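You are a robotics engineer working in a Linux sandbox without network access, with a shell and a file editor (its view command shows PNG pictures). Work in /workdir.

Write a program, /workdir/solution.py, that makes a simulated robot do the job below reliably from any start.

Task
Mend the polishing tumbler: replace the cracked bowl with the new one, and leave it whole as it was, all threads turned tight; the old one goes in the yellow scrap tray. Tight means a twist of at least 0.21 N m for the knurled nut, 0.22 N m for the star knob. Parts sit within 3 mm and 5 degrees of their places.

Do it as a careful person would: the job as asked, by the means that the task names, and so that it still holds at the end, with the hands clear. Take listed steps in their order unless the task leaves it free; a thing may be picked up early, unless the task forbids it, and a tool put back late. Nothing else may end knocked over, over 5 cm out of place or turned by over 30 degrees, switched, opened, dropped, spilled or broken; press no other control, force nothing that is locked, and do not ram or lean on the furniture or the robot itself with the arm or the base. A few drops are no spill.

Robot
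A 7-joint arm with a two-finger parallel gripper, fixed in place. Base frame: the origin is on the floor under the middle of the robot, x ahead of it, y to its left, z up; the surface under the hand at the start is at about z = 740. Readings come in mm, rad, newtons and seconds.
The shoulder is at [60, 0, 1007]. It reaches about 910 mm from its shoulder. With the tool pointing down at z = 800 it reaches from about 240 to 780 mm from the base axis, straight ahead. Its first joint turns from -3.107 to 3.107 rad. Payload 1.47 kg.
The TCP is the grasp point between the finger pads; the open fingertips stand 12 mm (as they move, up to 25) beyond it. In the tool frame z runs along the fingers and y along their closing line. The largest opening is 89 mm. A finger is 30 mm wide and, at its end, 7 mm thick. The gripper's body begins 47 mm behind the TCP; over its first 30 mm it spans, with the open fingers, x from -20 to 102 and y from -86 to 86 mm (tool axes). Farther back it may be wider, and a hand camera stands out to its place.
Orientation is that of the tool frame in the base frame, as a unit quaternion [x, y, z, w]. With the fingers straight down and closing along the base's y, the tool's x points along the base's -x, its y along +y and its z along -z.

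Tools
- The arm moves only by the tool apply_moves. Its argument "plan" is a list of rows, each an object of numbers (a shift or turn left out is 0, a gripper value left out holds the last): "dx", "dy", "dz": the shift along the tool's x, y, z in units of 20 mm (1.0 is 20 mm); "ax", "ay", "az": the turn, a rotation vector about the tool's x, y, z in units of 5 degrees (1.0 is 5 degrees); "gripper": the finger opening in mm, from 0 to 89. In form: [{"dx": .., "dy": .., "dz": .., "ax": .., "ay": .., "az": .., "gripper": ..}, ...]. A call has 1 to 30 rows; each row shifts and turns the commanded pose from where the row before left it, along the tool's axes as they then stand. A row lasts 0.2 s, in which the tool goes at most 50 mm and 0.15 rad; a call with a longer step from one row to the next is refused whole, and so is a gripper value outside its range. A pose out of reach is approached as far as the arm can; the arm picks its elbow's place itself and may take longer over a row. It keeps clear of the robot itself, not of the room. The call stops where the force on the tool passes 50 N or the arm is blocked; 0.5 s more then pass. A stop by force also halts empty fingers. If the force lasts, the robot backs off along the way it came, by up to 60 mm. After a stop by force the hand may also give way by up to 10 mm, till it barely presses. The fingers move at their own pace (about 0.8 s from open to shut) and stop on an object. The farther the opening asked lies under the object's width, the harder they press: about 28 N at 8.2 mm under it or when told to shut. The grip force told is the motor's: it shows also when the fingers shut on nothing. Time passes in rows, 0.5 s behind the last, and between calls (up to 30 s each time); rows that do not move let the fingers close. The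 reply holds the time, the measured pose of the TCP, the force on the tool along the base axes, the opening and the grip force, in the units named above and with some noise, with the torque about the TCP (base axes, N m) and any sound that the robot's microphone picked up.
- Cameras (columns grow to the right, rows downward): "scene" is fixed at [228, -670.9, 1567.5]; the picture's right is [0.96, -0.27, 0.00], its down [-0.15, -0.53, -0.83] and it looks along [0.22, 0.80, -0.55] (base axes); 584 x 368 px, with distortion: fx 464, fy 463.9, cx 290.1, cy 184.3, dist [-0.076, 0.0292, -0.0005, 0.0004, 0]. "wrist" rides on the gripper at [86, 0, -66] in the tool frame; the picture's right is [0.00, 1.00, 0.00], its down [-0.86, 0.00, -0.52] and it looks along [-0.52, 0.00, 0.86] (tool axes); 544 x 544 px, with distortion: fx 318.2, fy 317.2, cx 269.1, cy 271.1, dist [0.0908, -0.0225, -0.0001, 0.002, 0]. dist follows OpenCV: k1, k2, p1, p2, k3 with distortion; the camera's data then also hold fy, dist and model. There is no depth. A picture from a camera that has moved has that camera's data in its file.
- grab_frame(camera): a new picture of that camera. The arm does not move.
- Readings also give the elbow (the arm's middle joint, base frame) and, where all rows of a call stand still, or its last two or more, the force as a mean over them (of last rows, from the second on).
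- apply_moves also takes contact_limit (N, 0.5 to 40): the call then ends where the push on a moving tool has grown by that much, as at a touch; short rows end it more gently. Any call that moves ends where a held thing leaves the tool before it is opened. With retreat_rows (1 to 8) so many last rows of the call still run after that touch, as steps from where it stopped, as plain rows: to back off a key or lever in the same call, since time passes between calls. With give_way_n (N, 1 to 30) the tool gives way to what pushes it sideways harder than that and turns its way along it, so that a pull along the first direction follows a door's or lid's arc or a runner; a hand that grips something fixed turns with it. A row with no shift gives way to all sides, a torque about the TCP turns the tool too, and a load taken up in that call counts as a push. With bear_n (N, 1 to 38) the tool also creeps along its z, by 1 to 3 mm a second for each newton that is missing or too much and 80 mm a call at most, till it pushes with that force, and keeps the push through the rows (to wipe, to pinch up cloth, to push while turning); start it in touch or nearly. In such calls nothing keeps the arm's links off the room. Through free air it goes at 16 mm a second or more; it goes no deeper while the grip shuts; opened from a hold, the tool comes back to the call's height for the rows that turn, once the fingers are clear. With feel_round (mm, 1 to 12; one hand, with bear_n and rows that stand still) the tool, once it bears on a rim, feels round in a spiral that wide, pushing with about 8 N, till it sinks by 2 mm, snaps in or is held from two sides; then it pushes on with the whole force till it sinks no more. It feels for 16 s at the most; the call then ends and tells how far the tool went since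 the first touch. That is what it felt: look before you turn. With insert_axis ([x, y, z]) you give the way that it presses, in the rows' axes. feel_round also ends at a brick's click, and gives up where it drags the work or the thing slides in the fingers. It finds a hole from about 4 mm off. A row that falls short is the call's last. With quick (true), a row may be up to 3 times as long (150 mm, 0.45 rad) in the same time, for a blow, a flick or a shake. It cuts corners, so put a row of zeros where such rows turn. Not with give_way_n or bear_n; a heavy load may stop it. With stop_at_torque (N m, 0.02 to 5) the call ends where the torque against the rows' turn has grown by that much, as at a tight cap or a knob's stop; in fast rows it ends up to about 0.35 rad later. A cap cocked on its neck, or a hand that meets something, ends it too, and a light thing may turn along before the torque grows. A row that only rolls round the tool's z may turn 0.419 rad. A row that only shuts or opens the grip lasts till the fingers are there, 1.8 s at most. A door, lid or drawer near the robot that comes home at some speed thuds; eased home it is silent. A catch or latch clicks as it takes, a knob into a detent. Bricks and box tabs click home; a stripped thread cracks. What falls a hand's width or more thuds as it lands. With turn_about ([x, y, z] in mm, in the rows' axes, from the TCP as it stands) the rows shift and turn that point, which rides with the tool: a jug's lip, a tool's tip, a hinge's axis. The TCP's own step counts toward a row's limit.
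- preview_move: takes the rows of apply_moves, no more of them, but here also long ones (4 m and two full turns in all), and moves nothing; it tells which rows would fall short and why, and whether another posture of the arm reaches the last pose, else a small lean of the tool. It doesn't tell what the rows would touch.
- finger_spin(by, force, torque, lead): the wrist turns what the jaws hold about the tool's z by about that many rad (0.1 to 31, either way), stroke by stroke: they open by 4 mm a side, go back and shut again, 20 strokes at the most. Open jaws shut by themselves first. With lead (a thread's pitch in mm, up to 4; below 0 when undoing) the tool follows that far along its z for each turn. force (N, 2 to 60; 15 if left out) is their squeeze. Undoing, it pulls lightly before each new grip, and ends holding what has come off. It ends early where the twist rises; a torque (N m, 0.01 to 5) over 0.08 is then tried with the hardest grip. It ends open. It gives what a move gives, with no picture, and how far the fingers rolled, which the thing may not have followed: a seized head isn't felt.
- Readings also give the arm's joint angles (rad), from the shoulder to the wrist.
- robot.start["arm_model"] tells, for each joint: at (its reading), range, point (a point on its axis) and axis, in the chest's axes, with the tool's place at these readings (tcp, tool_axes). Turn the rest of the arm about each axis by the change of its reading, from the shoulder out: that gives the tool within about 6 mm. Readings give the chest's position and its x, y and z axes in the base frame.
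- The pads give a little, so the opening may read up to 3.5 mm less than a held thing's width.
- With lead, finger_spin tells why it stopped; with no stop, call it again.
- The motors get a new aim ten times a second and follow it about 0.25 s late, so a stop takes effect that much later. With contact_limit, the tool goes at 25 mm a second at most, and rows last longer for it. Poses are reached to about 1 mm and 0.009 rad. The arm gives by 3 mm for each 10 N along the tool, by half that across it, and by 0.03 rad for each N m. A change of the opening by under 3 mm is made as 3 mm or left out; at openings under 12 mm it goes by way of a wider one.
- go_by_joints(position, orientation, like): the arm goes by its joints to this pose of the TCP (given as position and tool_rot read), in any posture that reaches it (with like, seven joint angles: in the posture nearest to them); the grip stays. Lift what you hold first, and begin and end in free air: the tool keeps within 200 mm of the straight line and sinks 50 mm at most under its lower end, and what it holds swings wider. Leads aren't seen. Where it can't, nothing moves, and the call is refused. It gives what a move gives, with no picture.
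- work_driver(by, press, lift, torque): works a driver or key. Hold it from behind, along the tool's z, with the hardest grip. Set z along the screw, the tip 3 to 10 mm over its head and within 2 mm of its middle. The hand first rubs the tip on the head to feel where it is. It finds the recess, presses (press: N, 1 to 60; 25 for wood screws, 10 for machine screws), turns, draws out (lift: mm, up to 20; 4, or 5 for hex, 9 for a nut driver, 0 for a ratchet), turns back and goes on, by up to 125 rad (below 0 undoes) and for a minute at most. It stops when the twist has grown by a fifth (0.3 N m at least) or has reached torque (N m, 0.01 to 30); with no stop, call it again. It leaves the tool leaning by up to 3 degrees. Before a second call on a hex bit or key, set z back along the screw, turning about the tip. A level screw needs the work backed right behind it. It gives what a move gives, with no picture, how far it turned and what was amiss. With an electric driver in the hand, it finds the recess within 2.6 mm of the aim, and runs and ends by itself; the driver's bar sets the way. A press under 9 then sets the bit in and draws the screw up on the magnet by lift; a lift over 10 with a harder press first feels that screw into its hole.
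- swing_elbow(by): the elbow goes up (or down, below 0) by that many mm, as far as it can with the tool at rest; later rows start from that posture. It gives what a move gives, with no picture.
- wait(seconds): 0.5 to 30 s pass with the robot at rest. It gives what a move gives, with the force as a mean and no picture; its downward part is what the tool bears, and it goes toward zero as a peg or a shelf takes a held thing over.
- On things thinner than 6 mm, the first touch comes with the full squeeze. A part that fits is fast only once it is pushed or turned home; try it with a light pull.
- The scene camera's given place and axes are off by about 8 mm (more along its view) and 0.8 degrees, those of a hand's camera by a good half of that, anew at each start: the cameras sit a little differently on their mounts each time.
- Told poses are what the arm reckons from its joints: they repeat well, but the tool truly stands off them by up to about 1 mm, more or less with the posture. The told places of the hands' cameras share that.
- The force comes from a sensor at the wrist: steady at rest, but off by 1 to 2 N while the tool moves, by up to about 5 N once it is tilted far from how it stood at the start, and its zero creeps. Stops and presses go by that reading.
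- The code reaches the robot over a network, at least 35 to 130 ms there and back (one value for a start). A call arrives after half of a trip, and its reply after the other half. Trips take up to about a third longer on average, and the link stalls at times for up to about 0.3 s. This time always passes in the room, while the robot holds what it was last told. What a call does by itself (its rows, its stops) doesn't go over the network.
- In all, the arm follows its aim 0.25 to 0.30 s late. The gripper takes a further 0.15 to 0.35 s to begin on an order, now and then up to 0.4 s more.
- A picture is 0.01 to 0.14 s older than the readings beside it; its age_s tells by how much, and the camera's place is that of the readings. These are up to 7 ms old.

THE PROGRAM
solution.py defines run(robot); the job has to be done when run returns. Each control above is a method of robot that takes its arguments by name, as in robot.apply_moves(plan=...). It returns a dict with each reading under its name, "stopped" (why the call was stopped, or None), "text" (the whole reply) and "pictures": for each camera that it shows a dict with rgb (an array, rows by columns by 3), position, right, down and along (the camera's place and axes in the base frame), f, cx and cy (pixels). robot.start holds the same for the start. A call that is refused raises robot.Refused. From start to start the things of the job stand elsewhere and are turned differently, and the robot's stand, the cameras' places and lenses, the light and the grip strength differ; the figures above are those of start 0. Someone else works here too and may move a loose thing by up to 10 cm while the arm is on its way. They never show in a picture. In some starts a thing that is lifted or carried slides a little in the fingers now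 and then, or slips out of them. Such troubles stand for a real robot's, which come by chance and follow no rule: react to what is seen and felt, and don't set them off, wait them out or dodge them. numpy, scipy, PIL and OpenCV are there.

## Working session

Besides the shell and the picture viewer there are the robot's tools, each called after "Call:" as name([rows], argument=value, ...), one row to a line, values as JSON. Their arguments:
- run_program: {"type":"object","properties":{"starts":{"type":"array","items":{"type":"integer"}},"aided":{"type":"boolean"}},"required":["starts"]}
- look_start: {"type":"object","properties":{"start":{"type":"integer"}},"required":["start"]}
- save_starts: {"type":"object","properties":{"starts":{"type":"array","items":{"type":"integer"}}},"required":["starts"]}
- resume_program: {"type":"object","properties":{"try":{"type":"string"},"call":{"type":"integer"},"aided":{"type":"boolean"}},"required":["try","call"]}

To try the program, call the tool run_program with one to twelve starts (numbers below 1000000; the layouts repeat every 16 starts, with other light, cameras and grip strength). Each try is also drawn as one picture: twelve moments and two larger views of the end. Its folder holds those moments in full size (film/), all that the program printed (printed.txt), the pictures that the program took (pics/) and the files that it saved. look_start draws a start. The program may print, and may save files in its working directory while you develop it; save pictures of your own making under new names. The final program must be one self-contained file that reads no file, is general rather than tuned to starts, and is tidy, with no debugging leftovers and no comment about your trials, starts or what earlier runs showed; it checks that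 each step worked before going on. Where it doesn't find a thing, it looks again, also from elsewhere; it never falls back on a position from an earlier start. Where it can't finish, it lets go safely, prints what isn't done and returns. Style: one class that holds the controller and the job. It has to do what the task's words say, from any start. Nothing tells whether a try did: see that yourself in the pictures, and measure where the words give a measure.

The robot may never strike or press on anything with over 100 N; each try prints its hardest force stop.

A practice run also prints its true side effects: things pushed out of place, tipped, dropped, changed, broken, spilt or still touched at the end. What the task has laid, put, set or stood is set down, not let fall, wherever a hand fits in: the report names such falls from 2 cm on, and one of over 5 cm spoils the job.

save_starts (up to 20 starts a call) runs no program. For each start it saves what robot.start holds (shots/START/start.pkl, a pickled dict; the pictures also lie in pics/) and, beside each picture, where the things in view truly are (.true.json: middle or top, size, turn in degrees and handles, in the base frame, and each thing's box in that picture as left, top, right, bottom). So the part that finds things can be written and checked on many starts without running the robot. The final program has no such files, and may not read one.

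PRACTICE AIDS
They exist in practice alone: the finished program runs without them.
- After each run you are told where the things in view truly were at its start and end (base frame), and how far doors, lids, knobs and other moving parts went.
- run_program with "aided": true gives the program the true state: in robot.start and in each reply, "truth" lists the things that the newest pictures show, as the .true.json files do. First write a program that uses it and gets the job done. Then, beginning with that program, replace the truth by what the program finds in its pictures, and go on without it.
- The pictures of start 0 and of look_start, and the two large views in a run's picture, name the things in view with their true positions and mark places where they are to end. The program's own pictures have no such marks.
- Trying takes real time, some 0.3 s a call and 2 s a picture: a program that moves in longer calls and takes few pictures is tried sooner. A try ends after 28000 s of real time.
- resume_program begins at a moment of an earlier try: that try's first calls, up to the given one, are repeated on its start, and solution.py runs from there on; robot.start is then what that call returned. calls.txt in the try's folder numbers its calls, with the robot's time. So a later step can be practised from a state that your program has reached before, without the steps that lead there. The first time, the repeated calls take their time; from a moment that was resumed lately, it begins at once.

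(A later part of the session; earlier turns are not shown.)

Call:
run_program(starts=[32,33,34,35,36,37,38,39], aided=true)

```text
start 32: the program ran to its end; ended at 731 s after 422 calls; force stops 0; side effects: none; picture: runs/027_start32/film.png
truly, at the start (base frame, mm): tumbler base middle [509.0, 336.0, 843.0], turned -91.0 degrees; new bowl middle [489.0, 541.0, 775.0], turned -52.0 degrees; tumbler lid middle [509.0, 336.0, 907.0], turned -91.0 degrees; red fibre washer middle [509.0, 336.0, 928.0], turned -91.0 degrees; star knob middle [509.0, 336.0, 941.0], turned -91.0 degrees; cracked bowl middle [509.0, 336.0, 860.0], turned -91.0 degrees; yellow scrap tray top [560.0, 126.0, 744.0], turned 92.0 degrees; ribbed washer rest middle [388.0, 110.0, 746.0], turned -90.0 degrees; yellow scrap tray middle [560.0, 126.0, 752.0], turned -88.0 degrees
truly, at the end (base frame, mm): 
DROP knob any off #44 d43 z996
the star knob slipped from the fingers; looking for it again
DROP nut bowl off #135 d55 z996
the knurled nut slipped from the fingers; looking for it again
the knurled nut lies in the bowl; stripping the stud to get at it
the bowl had to be turned to get at the knurled nut; looking for it again
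the bowl had to be turned to get at the knurled nut; looking for it again
the bowl had to be turned to get at the knurled nut; looking for it again
the bowl had to be turned to get at the knurled nut; looking for it again
the bowl had to be turned to get at the knurled nut; looking for it again
the bowl had to be turned to get at the knurled nut; looking for it again
the bowl had to be turned to get at the knurled nut; looking for it again
Stopped: the knurled nut could not be moved. Not done: fit the new bowl, scrap the cracked bowl, fit the rubber cushion, fit the steel washer, fit the knurled nut, fit the lid, fit the fibre washer, fit the star knob.
t 730.7 calls 422

start 33: the program ran to its end; ended at 616 s after 359 calls; force stops 0; side effects: none; picture: runs/027_start33/film.png
truly, at the start (base frame, mm): tumbler base middle [635.0, 314.0, 843.0], turned -122.0 degrees; new bowl middle [478.0, 546.0, 775.0], turned -110.0 degrees; tumbler lid middle [635.0, 314.0, 907.0], turned -122.0 degrees; red fibre washer middle [635.0, 314.0, 928.0], turned -122.0 degrees; star knob middle [635.0, 314.0, 941.0], turned -122.0 degrees; cracked bowl middle [635.0, 314.0, 860.0], turned -122.0 degrees; yellow scrap tray top [598.0, 95.0, 744.0], turned 90.0 degrees; ribbed washer rest middle [438.0, 110.0, 746.0], turned -90.0 degrees; yellow scrap tray middle [598.0, 95.0, 752.0], turned -90.0 degrees
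truly, at the end (base frame, mm): tumbler base middle [635.0, 314.0, 843.0], turned -122.0 degrees; new bowl middle [478.0, 546.0, 775.0], turned -110.0 degrees; rubber cushion middle [498.0, 233.0, 744.0], turned 3.0 degrees; thick steel washer middle [438.0, 62.0, 755.0], turned -90.0 degrees; tumbler lid middle [456.0, 349.0, 758.0], turned -110.0 degrees; red fibre washer middle [438.0, 158.0, 756.0], turned -128.0 degrees; knurled nut middle [567.0, 81.0, 759.0], turned -124.0 degrees; star knob middle [594.0, 475.0, 750.0], turned 166.0 degrees; cracked bowl middle [597.0, 96.0, 779.0], turned -56.0 degrees; yellow scrap tray top [598.0, 95.0, 744.0], turned 90.0 degrees; yellow scrap tray middle [598.0, 95.0, 752.0], turned -90.0 degrees; ribbed washer rest middle [438.0, 110.0, 746.0], turned -90.0 degrees
DROP nut bowl off #103 d60 z996
the knurled nut slipped from the fingers; looking for it again
the knurled nut lies in the bowl; stripping the stud to get at it
DROP cushion any off #137 d180 z846
the rubber cushion slipped from the fingers; looking for it again
what looked like the knurled nut is something else; looking for it again
what looked like the knurled nut is something else; looking for it again
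the knurled nut cannot be found; looking for it again
the knurled nut cannot be found; looking for it again
the knurled nut cannot be found; looking for it again
the knurled nut cannot be found; looking for it again
what looked like the knurled nut is something else; looking for it again
Stopped: the knurled nut could not be moved. Not done: fit the new bowl, fit the rubber cushion, fit the steel washer, fit the knurled nut, fit the lid, fit the fibre washer, fit the star knob.
t 615.6 calls 359

start 34: the program ran to its end; ended at 953 s after 525 calls; force stops 0; side effects: none; picture: runs/027_start34/film.png
truly, at the start (base frame, mm): tumbler base middle [482.0, 486.0, 843.0], turned -91.0 degrees; new bowl middle [441.0, 677.0, 775.0], turned -95.0 degrees; tumbler lid middle [482.0, 486.0, 907.0], turned -91.0 degrees; red fibre washer middle [482.0, 486.0, 928.0], turned -91.0 degrees; star knob middle [482.0, 486.0, 941.0], turned -91.0 degrees; cracked bowl middle [482.0, 486.0, 860.0], turned -91.0 degrees; yellow scrap tray top [541.0, 258.0, 744.0], turned 83.0 degrees; ribbed washer rest middle [388.0, 260.0, 746.0], turned -90.0 degrees
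truly, at the end (base frame, mm): 
DROP knob any off #44 d101 z946
the star knob slipped from the fingers; looking for it again
the star knob is out of reach; stripping the stud to get at it
the knurled nut slipped from the fingers; looking for it again
DROP steel bowl on #256 d31 z996
the steel washer slipped from the fingers; looking for it again
the steel washer lies in the bowl; stripping the stud to get at it
the bowl had to be turned to get at the steel washer; looking for it again
the bowl had to be turned to get at the steel washer; looking for it again
the bowl had to be turned to get at the steel washer; looking for it again
the bowl had to be turned to get at the steel washer; looking for it again
the bowl had to be turned to get at the steel washer; looking for it again
what looked like the steel washer is something else; looking for it again
the bowl had to be turned to get at the steel washer; looking for it again
Stopped: the steel washer could not be moved. Not done: fit the new bowl, fit the rubber cushion, fit the steel washer, fit the knurled nut, fit the lid, fit the fibre washer, fit the star knob.
t 952.5 calls 525

start 35: the program ran to its end; ended at 687 s after 389 calls; force stops 0; side effects: none; picture: runs/027_start35/film.png
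truly, at the start (base frame, mm): tumbler base middle [368.0, 365.0, 843.0], turned -108.0 degrees; new bowl middle [345.0, 557.0, 775.0], turned -88.0 degrees; tumbler lid middle [368.0, 365.0, 907.0], turned -108.0 degrees; red fibre washer middle [368.0, 365.0, 928.0], turned -108.0 degrees; star knob middle [368.0, 365.0, 941.0], turned -108.0 degrees; cracked bowl middle [368.0, 365.0, 860.0], turned -108.0 degrees; yellow scrap tray top [505.0, 155.0, 744.0], turned 91.0 degrees
truly, at the end (base frame, mm): tumbler base middle [368.0, 365.0, 843.0], turned -108.0 degrees; new bowl middle [345.0, 557.0, 775.0], turned -88.0 degrees; rubber cushion middle [339.0, 206.0, 757.0], turned -28.0 degrees; thick steel washer middle [339.0, 110.0, 755.0], turned -77.0 degrees; tumbler lid middle [545.0, 403.0, 758.0], turned -118.0 degrees; red fibre washer middle [340.0, 159.0, 756.0], turned -111.0 degrees; knurled nut middle [561.0, 152.0, 758.0], turned 86.0 degrees; star knob middle [461.0, 524.0, 750.0], turned -174.0 degrees; cracked bowl middle [517.0, 141.0, 779.0], turned 120.0 degrees; yellow scrap tray top [505.0, 155.0, 744.0], turned 91.0 degrees; yellow scrap tray middle [505.0, 155.0, 752.0], turned -89.0 degrees; ribbed washer rest middle [338.0, 160.0, 746.0], turned -90.0 degrees
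DROP nut bowl off #103 d45 z996
the knurled nut slipped from the fingers; looking for it again
the knurled nut lies in the bowl; stripping the stud to get at it
the bowl had to be turned to get at the knurled nut; looking for it again
the bowl had to be turned to get at the knurled nut; looking for it again
the bowl had to be turned to get at the knurled nut; looking for it again
the bowl had to be turned to get at the knurled nut; looking for it again
the bowl had to be turned to get at the knurled nut; looking for it again
the bowl had to be turned to get at the knurled nut; looking for it again
the bowl had to be turned to get at the knurled nut; looking for it again
Stopped: the knurled nut could not be moved. Not done: fit the new bowl, scrap the cracked bowl, fit the rubber cushion, fit the steel washer, fit the knurled nut, fit the lid, fit the fibre washer, fit the star knob.
t 686.7 calls 389

start 36: the program ran to its end; ended at 823 s after 451 calls; force stops 0; side effects: none; picture: runs/027_start36/film.png
truly, at the start (base frame, mm): tumbler base middle [489.0, 317.0, 843.0], turned -71.0 degrees; new bowl middle [500.0, 550.0, 775.0], turned -80.0 degrees; tumbler lid middle [489.0, 317.0, 907.0], turned -71.0 degrees; red fibre washer middle [489.0, 317.0, 928.0], turned -71.0 degrees; star knob middle [489.0, 317.0, 941.0], turned -71.0 degrees; cracked bowl middle [489.0, 317.0, 860.0], turned -71.0 degrees; yellow scrap tray top [580.0, 108.0, 744.0], turned 90.0 degrees
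truly, at the end (base frame, mm): tumbler base middle [489.0, 317.0, 843.0], turned -71.0 degrees; new bowl middle [449.0, 494.0, 775.0], turned 114.0 degrees; rubber cushion middle [439.0, 155.0, 757.0], turned -86.0 degrees; thick steel washer middle [696.0, 143.0, 742.0], turned -139.0 degrees; tumbler lid middle [665.0, 306.0, 758.0], turned -78.0 degrees; red fibre washer middle [440.0, 60.0, 756.0], turned -141.0 degrees; knurled nut middle [728.0, 150.0, 748.0], turned -138.0 degrees; star knob middle [605.0, 449.0, 750.0], turned -142.0 degrees; cracked bowl middle [581.0, 108.0, 779.0], turned -98.0 degrees; yellow scrap tray top [580.0, 108.0, 744.0], turned 90.0 degrees; yellow scrap tray middle [580.0, 108.0, 752.0], turned -90.0 degrees; tumbler leaflet middle [857.0, 415.0, 873.0], turned -80.0 degrees; ribbed washer rest middle [438.0, 110.0, 746.0], turned -90.0 degrees
DROP cushion any on #186 d193 z876
the rubber cushion slipped from the fingers; looking for it again
DROP steel bowl on #241 d45 z996
the steel washer slipped from the fingers; looking for it again
the steel washer lies in the bowl; stripping the stud to get at it
what looked like the steel washer is something else; looking for it again
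the bowl had to be turned to get at the steel washer; looking for it again
the bowl had to be turned to get at the steel washer; looking for it again
what looked like the steel washer is something else; looking for it again
what looked like the steel washer is something else; looking for it again
the bowl had to be turned to get at the steel washer; looking for it again
the steel washer slipped from the fingers; looking for it again
Stopped: the steel washer could not be moved. Not done: fit the new bowl, scrap the cracked bowl, fit the rubber cushion, fit the steel washer, fit the knurled nut, fit the lid, fit the fibre washer, fit the star knob.
t 822.9 calls 451

start 37: the program ran to its end; ended at 812 s after 420 calls; force stops 0; side effects: none; picture: runs/027_start37/film.png
truly, at the start (base frame, mm): tumbler base middle [467.0, 520.0, 843.0], turned -106.0 degrees; new bowl middle [451.0, 723.0, 775.0], turned -78.0 degrees; tumbler lid middle [467.0, 520.0, 907.0], turned -106.0 degrees; red fibre washer middle [467.0, 520.0, 928.0], turned -106.0 degrees; star knob middle [467.0, 520.0, 941.0], turned -106.0 degrees; cracked bowl middle [467.0, 520.0, 860.0], turned -106.0 degrees; yellow scrap tray top [552.0, 305.0, 744.0], turned 88.0 degrees; ribbed washer rest middle [388.0, 310.0, 746.0], turned -90.0 degrees; yellow scrap tray middle [552.0, 305.0, 752.0], turned -92.0 degrees
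truly, at the end (base frame, mm): tumbler base middle [467.0, 520.0, 843.0], turned -106.0 degrees; new bowl middle [379.0, 684.0, 775.0], turned -93.0 degrees; rubber cushion middle [442.0, 330.0, 757.0], turned 68.0 degrees; thick steel washer middle [389.0, 263.0, 755.0], turned -77.0 degrees; tumbler lid middle [755.0, 281.0, 758.0], turned -136.0 degrees; red fibre washer middle [388.0, 309.0, 756.0], turned -115.0 degrees; knurled nut middle [353.0, 415.0, 748.0], turned -85.0 degrees; star knob middle [605.0, 450.0, 750.0], turned 128.0 degrees; cracked bowl middle [555.0, 304.0, 779.0], turned -39.0 degrees; yellow scrap tray top [553.0, 305.0, 744.0], turned 88.0 degrees; ribbed washer rest middle [388.0, 310.0, 746.0], turned -90.0 degrees; yellow scrap tray middle [553.0, 305.0, 752.0], turned -92.0 degrees
DROP cushion any on #186 d139 z937
the rubber cushion slipped from the fingers; looking for it again
the hand was stopped on its way to the rubber cushion; looking for it again
the hand was stopped on its way to the rubber cushion; looking for it again
the hand was stopped on its way to the rubber cushion; looking for it again
the hand was stopped on its way to the rubber cushion; looking for it again
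the rubber cushion is out of reach; stripping the stud to get at it
the hand was stopped on its way to the rubber cushion; looking for it again
the hand was stopped on its way to the rubber cushion; looking for it again
the hand was stopped on its way to the rubber cushion; looking for it again
the rubber cushion is out of reach; looking for it again
the hand was stopped on its way to the rubber cushion; looking for it again
the hand was stopped on its way to the rubber cushion; looking for it again
the hand was stopped on its way to the rubber cushion; looking for it again
Stopped: the rubber cushion could not be moved. Not done: fit the new bowl, fit the rubber cushion, fit the steel washer, fit the knurled nut, fit the lid, fit the fibre washer, fit the star knob.
t 812.4 calls 420

start 38: the program ran to its end; ended at 954 s after 525 calls; force stops 0; side effects: none; picture: runs/027_start38/film.png
truly, at the start (base frame, mm): tumbler base middle [486.0, 372.0, 843.0], turned -89.0 degrees; new bowl middle [444.0, 569.0, 775.0], turned -90.0 degrees; tumbler lid middle [486.0, 372.0, 907.0], turned -89.0 degrees; red fibre washer middle [486.0, 372.0, 928.0], turned -89.0 degrees; star knob middle [486.0, 372.0, 941.0], turned -89.0 degrees; cracked bowl middle [486.0, 372.0, 860.0], turned -89.0 degrees; yellow scrap tray top [535.0, 166.0, 744.0], turned 92.0 degrees; ribbed washer rest middle [338.0, 160.0, 746.0], turned -90.0 degrees
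truly, at the end (base frame, mm): tumbler base middle [485.0, 373.0, 843.0], turned -87.0 degrees; new bowl middle [486.0, 373.0, 860.0], turned 77.0 degrees; rubber cushion middle [485.0, 373.0, 875.0], turned 90.0 degrees; thick steel washer middle [485.0, 373.0, 881.0], turned -88.0 degrees; tumbler lid middle [324.0, 444.0, 758.0], turned -19.0 degrees; red fibre washer middle [340.0, 114.0, 756.0], turned -109.0 degrees; knurled nut middle [354.0, 306.0, 748.0], turned -148.0 degrees; star knob middle [605.0, 462.0, 750.0], turned -72.0 degrees; cracked bowl middle [538.0, 167.0, 779.0], turned -28.0 degrees; ribbed washer rest middle [338.0, 160.0, 746.0], turned -90.0 degrees; yellow scrap tray middle [535.0, 166.0, 752.0], turned -88.0 degrees
DROP cushion bowl on #186 d52 z996
the rubber cushion slipped from the fingers; looking for it again
the rubber cushion lies in the bowl; stripping the stud to get at it
the bowl had to be turned to get at the rubber cushion; looking for it again
the bowl had to be turned to get at the rubber cushion; looking for it again
the bowl had to be turned to get at the rubber cushion; looking for it again
DROP nut any on #435 d60 z981
the knurled nut slipped from the fingers; looking for it again
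the knurled nut does not lie upright; looking for it again
Stopped: a move was stopped: the arm fell short. Not done: fit the knurled nut, fit the lid, fit the fibre washer, fit the star knob.
t 954.0 calls 525

start 39: the program ran to its end; ended at 1167 s after 587 calls; force stops 0; side effects: none; picture: runs/027_start39/film.png
truly, at the start (base frame, mm): tumbler base middle [419.0, 422.0, 843.0], turned -113.0 degrees; new bowl middle [371.0, 622.0, 775.0], turned -81.0 degrees; tumbler lid middle [419.0, 422.0, 907.0], turned -113.0 degrees; red fibre washer middle [419.0, 422.0, 928.0], turned -113.0 degrees; star knob middle [419.0, 422.0, 941.0], turned -113.0 degrees; cracked bowl middle [419.0, 422.0, 860.0], turned -113.0 degrees; yellow scrap tray top [498.0, 195.0, 744.0], turned 90.0 degrees; yellow scrap tray middle [498.0, 195.0, 752.0], turned -90.0 degrees; ribbed washer rest middle [338.0, 210.0, 746.0], turned -90.0 degrees; tumbler leaflet middle [766.0, 392.0, 873.0], turned -79.0 degrees
truly, at the end (base frame, mm): tumbler base middle [419.0, 422.0, 843.0], turned -113.0 degrees; new bowl middle [419.0, 422.0, 860.0], turned 180.0 degrees; tumbler lid middle [419.0, 422.0, 907.0], turned -113.0 degrees; red fibre washer middle [419.0, 422.0, 928.0], turned -114.0 degrees; star knob middle [419.0, 422.0, 941.0], turned 82.0 degrees; cracked bowl middle [498.0, 197.0, 779.0], turned -57.0 degrees; yellow scrap tray top [498.0, 195.0, 744.0], turned 90.0 degrees; ribbed washer rest middle [338.0, 204.0, 746.0], turned -91.0 degrees; yellow scrap tray middle [498.0, 195.0, 752.0], turned -90.0 degrees; tumbler leaflet middle [766.0, 392.0, 873.0], turned -79.0 degrees
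DROP steel any off #119 d188 z876
the steel washer slipped from the fingers; looking for it again
DROP nut bowl on #269 d57 z996
the knurled nut slipped from the fingers; looking for it again
the knurled nut lies in the bowl; stripping the stud to get at it
DROP knob any on #517 d85 z951
the star knob slipped from the fingers; looking for it again
The tumbler is mended.
t 1167.4 calls 587
```

```bash
cd /workdir/dev; ls; wc -l core.py core_v4.py; sed -n 1,420p core.py
```

```text
__pycache__
axes.py
base.py
berths.py
build.sh
cal.py
carries.py
col.py
core.py
core_pour.py
core_v1.py
core_v2.py
core_v3.py
core_v4.py
depth.py
depth2.py
geo.py
harness.py
kin.py
lay.py
load.py
maps.py
mont.py
mounts.pkl
offs.py
pic.py
pours.py
replay.py
showmap.py
tr.sh
truth.py
x_a.py
x_chaos.py
x_drop.py
x_flip.py
x_hand.py
x_prev.py
x_rec.py
x_survey.py
x_tight.py
x_trough.py
zoom.py
  1276 core.py
  1177 core_v4.py
  2453 total
"""Replaces the cracked bowl of a polishing tumbler.

Knob, fibre washer, lid, nut, steel washer and cushion come off the stud and are
laid aside, the cracked bowl goes in the scrap tray, the new one goes on, and the
parts go back in reverse order, with nut and knob turned tight.

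Lengths are in mm and angles in rad. The hand's attitude is a roll (0: camera on
the side away from the robot) and a tilt about the fingers' closing line.
LookupError means that a part is not where it should be and has to be fetched
anew; RuntimeError means that the job cannot go on.
"""
from contextlib import suppress
from itertools import product
from types import SimpleNamespace

import cv2
import numpy as np
from scipy import ndimage
from scipy.optimize import least_squares
from scipy.spatial.transform import Rotation

UP = np.array([0.0, 0.0, 1.0])
SHOULDER = np.array([60.0, 0.0, 1007.0])
ARM_SPAN = 643.0            # shoulder to wrist, a little short of full stretch
WRIST_BACK = 247.0          # wrist behind the TCP ...
WRIST_ASIDE = 76.0          # ... and beside the tool's axis
PALM_BACK = 46.0
PAD = 24.0                  # from the TCP to where the fingertips pinch
FINGER_HALF = 15.0
GIVE = 0.3                  # mm of giving way for each newton from the side
ROLL_LIMIT = 2.2
PITCH = 1.0
STROKE_RISE = PITCH * ROLL_LIMIT / np.pi
TIGHT = 0.30                # N m

# Heights are those over a bench at BENCH; a touch ties the arm's readings to them.
BENCH = 740.0
TRAY_FLOOR = BENCH + 4
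REST_TOP = BENCH + 13
STUD_TOP = BENCH + 206
PLATE_RADIUS = 50.0         # of the plate that the bowl stands on
BOSS = 22.0                 # radius of the lid's handle
CRUISE = STUD_TOP + 50      # TCP height at which small parts clear the tumbler
BOWL_CRUISE = STUD_TOP + 88
HOVER = 80.0                # over a place on the bench; below this the hand feels its way
RIM_GRIP = 73.0             # a bowl is held by its wall, this far from its axis
TROUGH_GRIP = 48.0          # in a bowl, the fingertips fit up to this far from its axis

# The parts from the top down. seat: foot's height in the tumbler; hold: TCP over the foot;
# width: between the pads; floor: height at which a small part comes to lie on or in it;
# rim, bore: (radius, height) of visible circles; face: ring (radii, height) with the colour
# tint (log red/green, log blue/green, tolerance) and shade (log brightness), against the bench.
PARTS = dict(
    knob=dict(name='star knob', seat=191, height=20, hold=26.5, width=37.5, thread=6.2,
              rim=(17.5, 20), bore=(3.3, 20), face=(5, 13, 20), tint=(0, .03, .08), shade=(-1.7, -.45)),
    fibre=dict(name='fibre washer', seat=185, height=6, hold=25.6, width=27.5,
               rim=(14, 6), bore=(4, 6), face=(6, 12, 6), tint=(.72, -.1, .32), shade=(-1.5, 0)),
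    lid=dict(name='lid', seat=149, height=36, hold=38, width=42.5, floor=11,
             rim=(78.05, 9), bore=(3.7, 36), face=(40, 72, 11), tint=(.03, -.07, .1), shade=(-.2, .6)),
    nut=dict(name='knurled nut', seat=144, height=16, hold=26.5, width=27.2, thread=6.5,
             rim=(13.5, 16), bore=(4.2, 16), face=(6, 11, 16), tint=(.23, -.78, .34), shade=(-1.2, .5)),
    steel=dict(name='steel washer', seat=139, height=5, hold=25.6, width=28.9,
               rim=(14.5, 5), bore=(5.2, 5), face=(7, 13, 5), tint=(0, .04, .08), shade=(-.6, .7)),
    cushion=dict(name='rubber cushion', seat=131, height=8, hold=26.5, width=35.7, shut=30,
                 rim=(18, 8), bore=(4.6, 8), face=(7, 16, 8), tint=(0, .03, .08), shade=(-1.9, -.55)),
    old=dict(name='cracked bowl', seat=85, height=70, hold=76, width=5.1, floor=5, bowl=True,
             rim=(75.5, 70), bore=(4.6, 46), face=(20, 66, 70), tint=(-.13, .1, .13), shade=(-1.4, 0)),
    new=dict(name='new bowl', seat=85, height=70, hold=76, width=5.1, floor=5, bowl=True,
             rim=(75.5, 70), bore=(4.6, 46), face=(20, 66, 70), tint=(-.55, .5, .45), shade=(-1.5, 0)))
TRAY = dict(size=(200, 200), z=BENCH + 22, tint=(.17, -.9, .37), shade=(-1.0, .3))
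REST = dict(size=(140, 44), z=BENCH + 6, tint=(.27, -.3, .2), shade=(-1.1, -.1))
REST_SLOTS = (-48, 0, 48)
LID_TILTS = (0.0, 0.09, 0.17, 0.26, 0.35)
PICK_TILTS = np.radians((0, 10, 20, 28, 35, 42))
TOPPLE_TILTS = np.radians((60, -30))
TROUGH_TILT = 0.3

CELL = 3.0                  # of the bench's map, which is centred on the shoulder
MAP_HALF = 330
LEVELS = BENCH + np.array([30, 75, 115, 160, 210, 265])


class TumblerMender:
    """Holds the arm's controller, the vision, the map of the bench and the job."""

    def __init__(self, robot):
        self.robot = robot
        self.reading = robot.start
        self.datum = 0.0
        self.idle_force = np.zeros(3)
        self.mount = np.zeros(6)
        self.bench_colour = None
        self.axis = self.tray = self.rest = self.held = None
        self.parts = {key: SimpleNamespace(**{**dict(
            key=key, thread=0, shut=0, bowl=False, big=spec['rim'][0] > 40, on_stud=key != 'new', done=False,
            at=None, offset=None, fallen=False, stranded=False, heading=None, inside=None, decoys=[], tried=[]),
            **spec}) for key, spec in PARTS.items()}
        for part in self.parts.values():
            part.seat += BENCH
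        ticks = np.arange(-MAP_HALF, MAP_HALF + 1) * CELL
        self.cells = np.stack(np.meshgrid(ticks, ticks, indexing='ij'), -1) + SHOULDER[:2]
        self.votes = np.zeros(self.cells.shape[:2])
        self.bare = self.outside = None
        self.take_aim()

    # ------------------------------------------------------------------ geometry

    @staticmethod
    def bearing(point):
        return np.arctan2(point[..., 1] - SHOULDER[1], point[..., 0] - SHOULDER[0])

    @staticmethod
    def yaw(angle):
        return Rotation.from_rotvec(np.multiply.outer(angle, UP)).as_matrix()

    def attitude(self, point, roll, tilt):
        """The tool's axes, as columns, for one TCP position or many."""
        lean = np.diag([1.0, -1.0, -1.0]) @ Rotation.from_rotvec([0, tilt, 0]).as_matrix()
        return self.yaw(self.bearing(point) - roll) @ lean

    def stance(self):
        """Roll and tilt of the commanded pose."""
        heading = np.arctan2(self.frame[0, 1], -self.frame[1, 1])
        roll = (self.bearing(self.point) - heading + np.pi) % (2 * np.pi) - np.pi
        tilt = np.arcsin(self.frame[2, 0])
        return roll, tilt if abs(tilt) > 0.03 else 0.0

    def tcp_for(self, foot, offset, roll):
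        """Where the TCP stands when a part, held with this offset, has its foot there."""
        point = foot
        for _ in range(5):
            point = foot - self.yaw(self.bearing(point) - roll) @ offset
        return point

    def wrist(self, point, roll, tilt):
        along = self.attitude(point, roll, tilt)[..., 2]
        flange = point - WRIST_BACK * along
        inward = SHOULDER - flange
        inward -= along * np.sum(inward * along, -1, keepdims=True)
        return flange + WRIST_ASIDE * inward / np.linalg.norm(inward, axis=-1, keepdims=True)

    def spare_reach(self, point, roll, tilt):
        return ARM_SPAN - np.linalg.norm(self.wrist(point, roll, tilt) - SHOULDER, axis=-1)

    def within_reach(self, point, roll, tilt):
        """The point, drawn toward the robot as far as it has to be."""
        point = np.array(point, float)
        outward = self.yaw(self.bearing(point))[..., 0]
        for _ in range(6):
            point += outward * np.minimum(0.0, self.spare_reach(point, roll, tilt))[..., None]
        return point

    @staticmethod
    def fingertip(gap):
        """How far the fingertips stand beyond the TCP."""
        return np.sqrt(55 ** 2 - (gap / 2 - 8.9) ** 2) - 30.04

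    # ----------------------------------------------------------------------- arm

    def pose(self):
        return (np.array(self.reading['position']) - self.datum * UP,
                Rotation.from_quat(self.reading['tool_rot']).as_matrix())

    def take_aim(self):
        self.point, self.frame = self.pose()

    def rows(self, point, frame=None):
        """The rows that take the commanded pose straight to the given one."""
        frame = self.frame if frame is None else frame
        shift, turn = point - self.point, Rotation.from_matrix(self.frame.T @ frame).as_rotvec()
        count = int(max(np.linalg.norm(shift) / 42, np.linalg.norm(turn) / 0.14)) + 1
        rows = []
        for share in np.arange(count) / count:
            axes = self.frame @ Rotation.from_rotvec(share * turn).as_matrix()
            step = np.append(axes.T @ shift / 20, np.degrees(turn) / 5) / count
            rows.append(dict(zip(('dx', 'dy', 'dz', 'ax', 'ay', 'az'), step.tolist())))
        self.point, self.frame = point, frame
        return rows

    def rows_to(self, point, roll, tilt, step=40.0):
        start, (roll0, tilt0) = self.point, self.stance()
        point = np.array(point, float)
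        swing = abs(self.bearing(point) - roll - self.bearing(start) + roll0) + abs(tilt - tilt0)
        count = int(max(np.linalg.norm(point - start) / step, swing / 0.12)) + 1
        rows = []
        for share in np.arange(1, count + 1) / count:
            way = (roll0 + share * (roll - roll0), tilt0 + share * (tilt - tilt0))
            via = self.within_reach(start + share * (point - start), *way)
            rows += self.rows(via, self.attitude(via, *way))
        return rows

    def rows_up(self, rise):
        return self.rows(self.point + rise * UP)

    def rows_roll(self, angle, pace=0.4):
        count = max(int(np.ceil(abs(angle) / pace - 1e-6)), 1)
        self.frame = self.frame @ self.yaw(angle)
        return [dict(az=float(np.degrees(angle / count) / 5)) for _ in range(count)]

    def send(self, rows, **limits):
        """Runs the rows; tells why they were stopped, or None."""
        for first in range(0, len(rows), 30):
            self.reading = self.robot.apply_moves(plan=rows[first:first + 30], **limits)
            if self.reading['stopped']:
                break
        stopped = self.reading['stopped']
        if not stopped and np.linalg.norm(self.pose()[0] - self.point) > 12:
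            stopped = 'the arm fell short'
        if stopped:
            self.take_aim()
        return stopped

    def move(self, rows):
        """A move that nothing should stop."""
        stopped = self.send(rows)
        self.check_hold()
        if stopped:
            raise RuntimeError('a move was stopped: ' + stopped)

    def feel(self, z, force=3.0):
        """Goes straight up or down to a height, gently; tells whether it touched something."""
        line, frame = self.point[:2], self.frame
        stopped = self.send(self.rows_up(z - self.point[2]), contact_limit=force)
        self.check_hold()
        if stopped:
            self.point, self.frame = np.append(line, self.point[2]), frame
        return bool(stopped)

    def grip(self, opening):
        self.send([dict(gripper=float(opening))])

    def anchor(self, point, roll, tilt, like=None):
        """Goes to a pose by the joints, which also ties the commanded pose down exactly."""
        point = np.array(point, float)
        frame = self.attitude(point, roll, tilt)
        self.reading = self.robot.go_by_joints(
            position=list(point + self.datum * UP), like=like or self.reading['joint angles'],
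            orientation=list(Rotation.from_matrix(frame).as_quat()))
        self.point, self.frame = point, frame
        if self.reading['stopped']:
            self.take_aim()
        self.check_hold()
        if self.reading['stopped']:
            raise RuntimeError('a move was stopped: ' + self.reading['stopped'])

    def settle(self, point, roll, tilt):
        """Goes exactly to a pose in free air, and zeroes the force there."""
        self.move(self.rows_to(point, roll, tilt))
        self.anchor(point, roll, tilt)
        self.idle_force = np.array(self.reading['ft_force'])

    def force(self):
        return np.array(self.reading['ft_force']) - self.idle_force

    def give_way(self):
        """The level shift that eases the force from the side."""
        return np.clip(GIVE * self.force(), -2, 2) * [1, 1, 0]

    def travel(self, point, roll, tilt=0.0):
        """Up, across above everything on the bench, and down to the point."""
        level = max(BOWL_CRUISE if self.held and self.held.bowl else CRUISE, point[2])
        rows = []
        if self.point[2] < level - 1:
            rows += self.rows_to([*self.point[:2], level], *self.stance()) + [{}]
        if not self.held and not self.stance()[1] and abs(roll - self.stance()[0]) > 1:
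            rows += self.rows_roll(roll - self.stance()[0])
        rows += self.rows_to([*point[:2], level], roll, tilt)
        if point[2] < level:
            rows += [{}] + self.rows_to(point, roll, tilt)
        self.move(rows)

    def holds(self, part):
        """Whether the fingers' gap is the part's; a fallen one may be held by its faces, a nut or knob anyhow."""
        gap = self.reading['finger_gap']
        if part.fallen and part.thread:
            return part.height - 3.0 < gap < part.width + 5.5
        return any(-3.0 < gap - size < 2.5 for size in ((part.width, part.height) if part.fallen else (part.width,)))

    def check_hold(self):
        part = self.held
        if part and ('left the tool' in (self.reading['stopped'] or '') or not self.holds(part)):
            self.held, part.at = None, self.pose()[0] * [1, 1, 0] + BENCH * UP
            raise LookupError(f'the {part.name} slipped from the fingers')

    # -------------------------------------------------------------------- camera

    def look(self):
        picture = self.robot.grab_frame(camera='wrist')['pictures']['wrist']
        left, _, right = np.linalg.svd(np.array([picture[k] for k in ('right', 'down', 'along')]).T)
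        rgb = np.asarray(picture['rgb'], np.float32)
        return SimpleNamespace(
            place=np.array(picture['position'], float), axes=left @ right, rgb=rgb,
            log=np.log(cv2.GaussianBlur(rgb, (0, 0), 0.7) + 12),
            lens=np.array([[picture['f'], 0, picture['cx']],
                           [0, picture.get('fy', picture['f']), picture['cy']], [0, 0, 1]]),
            dist=np.array(picture.get('dist', np.zeros(5)), float))

    def camera(self, view, mount=None):
        """The camera's place and axes, corrected for how it sits on its mount."""
        mount = self.mount if mount is None else mount
        return (view.place + view.axes @ mount[:3],
                view.axes @ Rotation.from_rotvec(mount[3:]).as_matrix())

    def project(self, view, points):
        place, axes = self.camera(view)
        local = (points - place) @ axes
        x, y = (np.clip(local[..., k] / np.maximum(local[..., 2], 1e-3), -1.3, 1.3) for k in (0, 1))
        k1, k2, p1, p2, k3 = view.dist
        rr = x * x + y * y
        gain = 1 + rr * (k1 + rr * (k2 + rr * k3))
        flat = np.stack([x * gain + 2 * p1 * x * y + p2 * (rr + 2 * x * x),
                         y * gain + 2 * p2 * x * y + p1 * (rr + 2 * y * y)], -1)
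        return (flat * view.lens.diagonal()[:2] + view.lens[:2, 2]).astype(np.float32)

    def sample(self, view, image, points):
        """The image's values at a 2-D array of points in space; NaN outside the picture."""
        return cv2.remap(image, self.project(view, points), None, cv2.INTER_LINEAR,
                         borderMode=cv2.BORDER_CONSTANT, borderValue=(np.nan,) * 3)

    def plane(self, view, grid, z):
        """Log colours of the picture on a level grid."""
        return self.sample(view, view.log, np.dstack([grid, np.full(grid.shape[:2], z)]))

    def meet(self, view, rays, z, mount=None):
        place, axes = self.camera(view, mount)
        rays = rays @ axes.T
        return place[:2] + rays[:, :2] * ((z - place[2]) / rays[:, 2:])

    def pixel_size(self, view, point):
        place, axes = self.camera(view)
        return max((point - place) @ axes[:, 2], 50.0) / view.lens[0, 0]

    # -------------------------------------------------------------------- vision

    def tones(self, colours):
        """Shade and the two tints of log colours, against the bench."""
        red, green, blue = np.moveaxis(colours - self.bench_colour, -1, 0)
        return (red + green + blue) / 3, red - green, blue - green

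    def matches(self, colours, tint, shade):
        level, red, blue = self.tones(colours)
        return (np.hypot(red - tint[0], blue - tint[1]) < tint[2]) & (shade[0] < level) & (level < shade[1])

    def matches_part(self, colours, part):
        """A part takes on some of the colour of a bowl that it lies in."""
        cast = 0.17 * np.array(part.inside.tint) if part.inside else 0.0
        return self.matches(colours, np.add(part.tint, cast), part.shade)

    @staticmethod
    def ring_mean(image, inner, outer, weight=None):
        reach = int(outer + 2)
        u, v = np.mgrid[-reach:reach + 1, -reach:reach + 1]
        kernel = np.clip(np.minimum(np.hypot(u, v) - inner, outer - np.hypot(u, v)) + 1, 0, 1)
        kernel = kernel / kernel.sum() * (weight(2 * np.arctan2(v, u)) if weight else 1)
        return cv2.filter2D(image.astype(np.float32), -1, kernel.astype(np.float32),
                            borderType=cv2.BORDER_CONSTANT)

    def ring_score(self, colours, radius):
        """For each cell, how well edges follow a circle of that many cells round it (to 1)."""
        du, dv = (np.nan_to_num(d) for d in np.gradient(colours, axis=(0, 1)))
        uu, uv, vv = (du * du).sum(2), (du * dv).sum(2), (dv * dv).sum(2)
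        norm = uu + vv + 0.02 ** 2
        return (self.ring_mean((uu - vv) / norm, radius, radius, np.cos)
                + self.ring_mean(2 * uv / norm, radius, radius, np.sin))

    @staticmethod
    def grid(centre, half, step):
        ticks = np.arange(-int(half / step), int(half / step) + 1) * step
        return np.stack(np.meshgrid(ticks, ticks, indexing='ij'), -1) + centre[:2]

    def outline(self, view, centre, radius, slack, count=48):
        """Viewing rays through the strongest edge near a level circle, all the way round."""
        step = self.pixel_size(view, centre) / 3
        radii = radius + np.arange(-int(slack / step) - 7, int(slack / step) + 8) * step
        spokes = self.yaw(np.linspace(0, 2 * np.pi, count, endpoint=False))[..., 0]
        colours = self.sample(view, view.rgb, centre + radii[None, :, None] * spokes[:, None])
        edge = np.linalg.norm(ndimage.gaussian_filter1d(colours, 2.0, axis=1, order=1), axis=2)
        seen = np.isfinite(edge).all(1)
        peak = np.nan_to_num(edge[:, 6:-6]).argmax(1) + 6
        before, top, after = (edge[np.arange(count), peak + k] for k in (-1, 0, 1))
        good = seen & (top > before) & (top > after) & (top > 0.5)
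        if not good.any():
            return np.zeros((0, 3))
        found = radii[peak] + step / 2 * (before - after) / np.minimum(before - 2 * top + after, -1e-9)
        pixels = self.project(view, (centre + found[:, None] * spokes)[good])
        flat = cv2.undistortPoints(pixels[:, None].astype(float), view.lens, view.dist)[:, 0]
        return np.column_stack([flat, np.ones(len(flat))])

    def refine(self, view, foot, circles):
        """Fits concentric level circles, each (radius, height), to the edges near them."""
        slack = 2.0 * self.pixel_size(view, foot)
        edges = [(radius, self.meet(view, self.outline(view, foot + rise * UP, radius, slack), foot[2] + rise))
                 for radius, rise in circles]
        if sum(len(points) for _, points in edges) < 10:
            return foot

        def misfit(centre):
            return np.concatenate([np.linalg.norm(points - centre, axis=1) - radius for radius, points in edges])
        return np.append(least_squares(misfit, foot[:2], loss='cauchy', f_scale=slack / 4).x, foot[2])

    def circle(self, view, centre, radius, reach):
        """The best level circle of that radius near a place, and its score."""
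        step = max(0.6 * self.pixel_size(view, centre), radius / 80)
        grid = self.grid(centre, radius + reach + 3 * step, step)
        score = self.ring_score(self.plane(view, grid, centre[2]), radius / step)
        score[np.linalg.norm(grid - centre[:2], axis=2) > reach] = -1
        best = np.unravel_index(score.argmax(), score.shape)
        return self.refine(view, np.append(grid[best], centre[2]), [(radius, 0)]), score[best]

    def possible(self, view, part, places, centre, reach):
        """Which places are within reach of a centre, in sight, by the bare bench and not another part's."""
        free = np.linalg.norm(places - centre[:2], axis=-1) <= reach
        if self.bare is not None and centre[2] < LEVELS[0]:
            hidden = self.hidden_by(view, self.axis, *((76, BENCH + 158) if self.mounted() else (64, BENCH + 55)))
            free &= self.read((self.distances(self.bare) < 40) & ~hidden & ~self.outside, places)
        for decoy in part.decoys:
            free &= np.linalg.norm(places - decoy[:2], axis=-1) > 15
        for other in self.parts.values():
            if other is not part and not other.on_stud and other.at is not None:
                within = other.big and centre[2] >= other.at[2] + other.floor
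```

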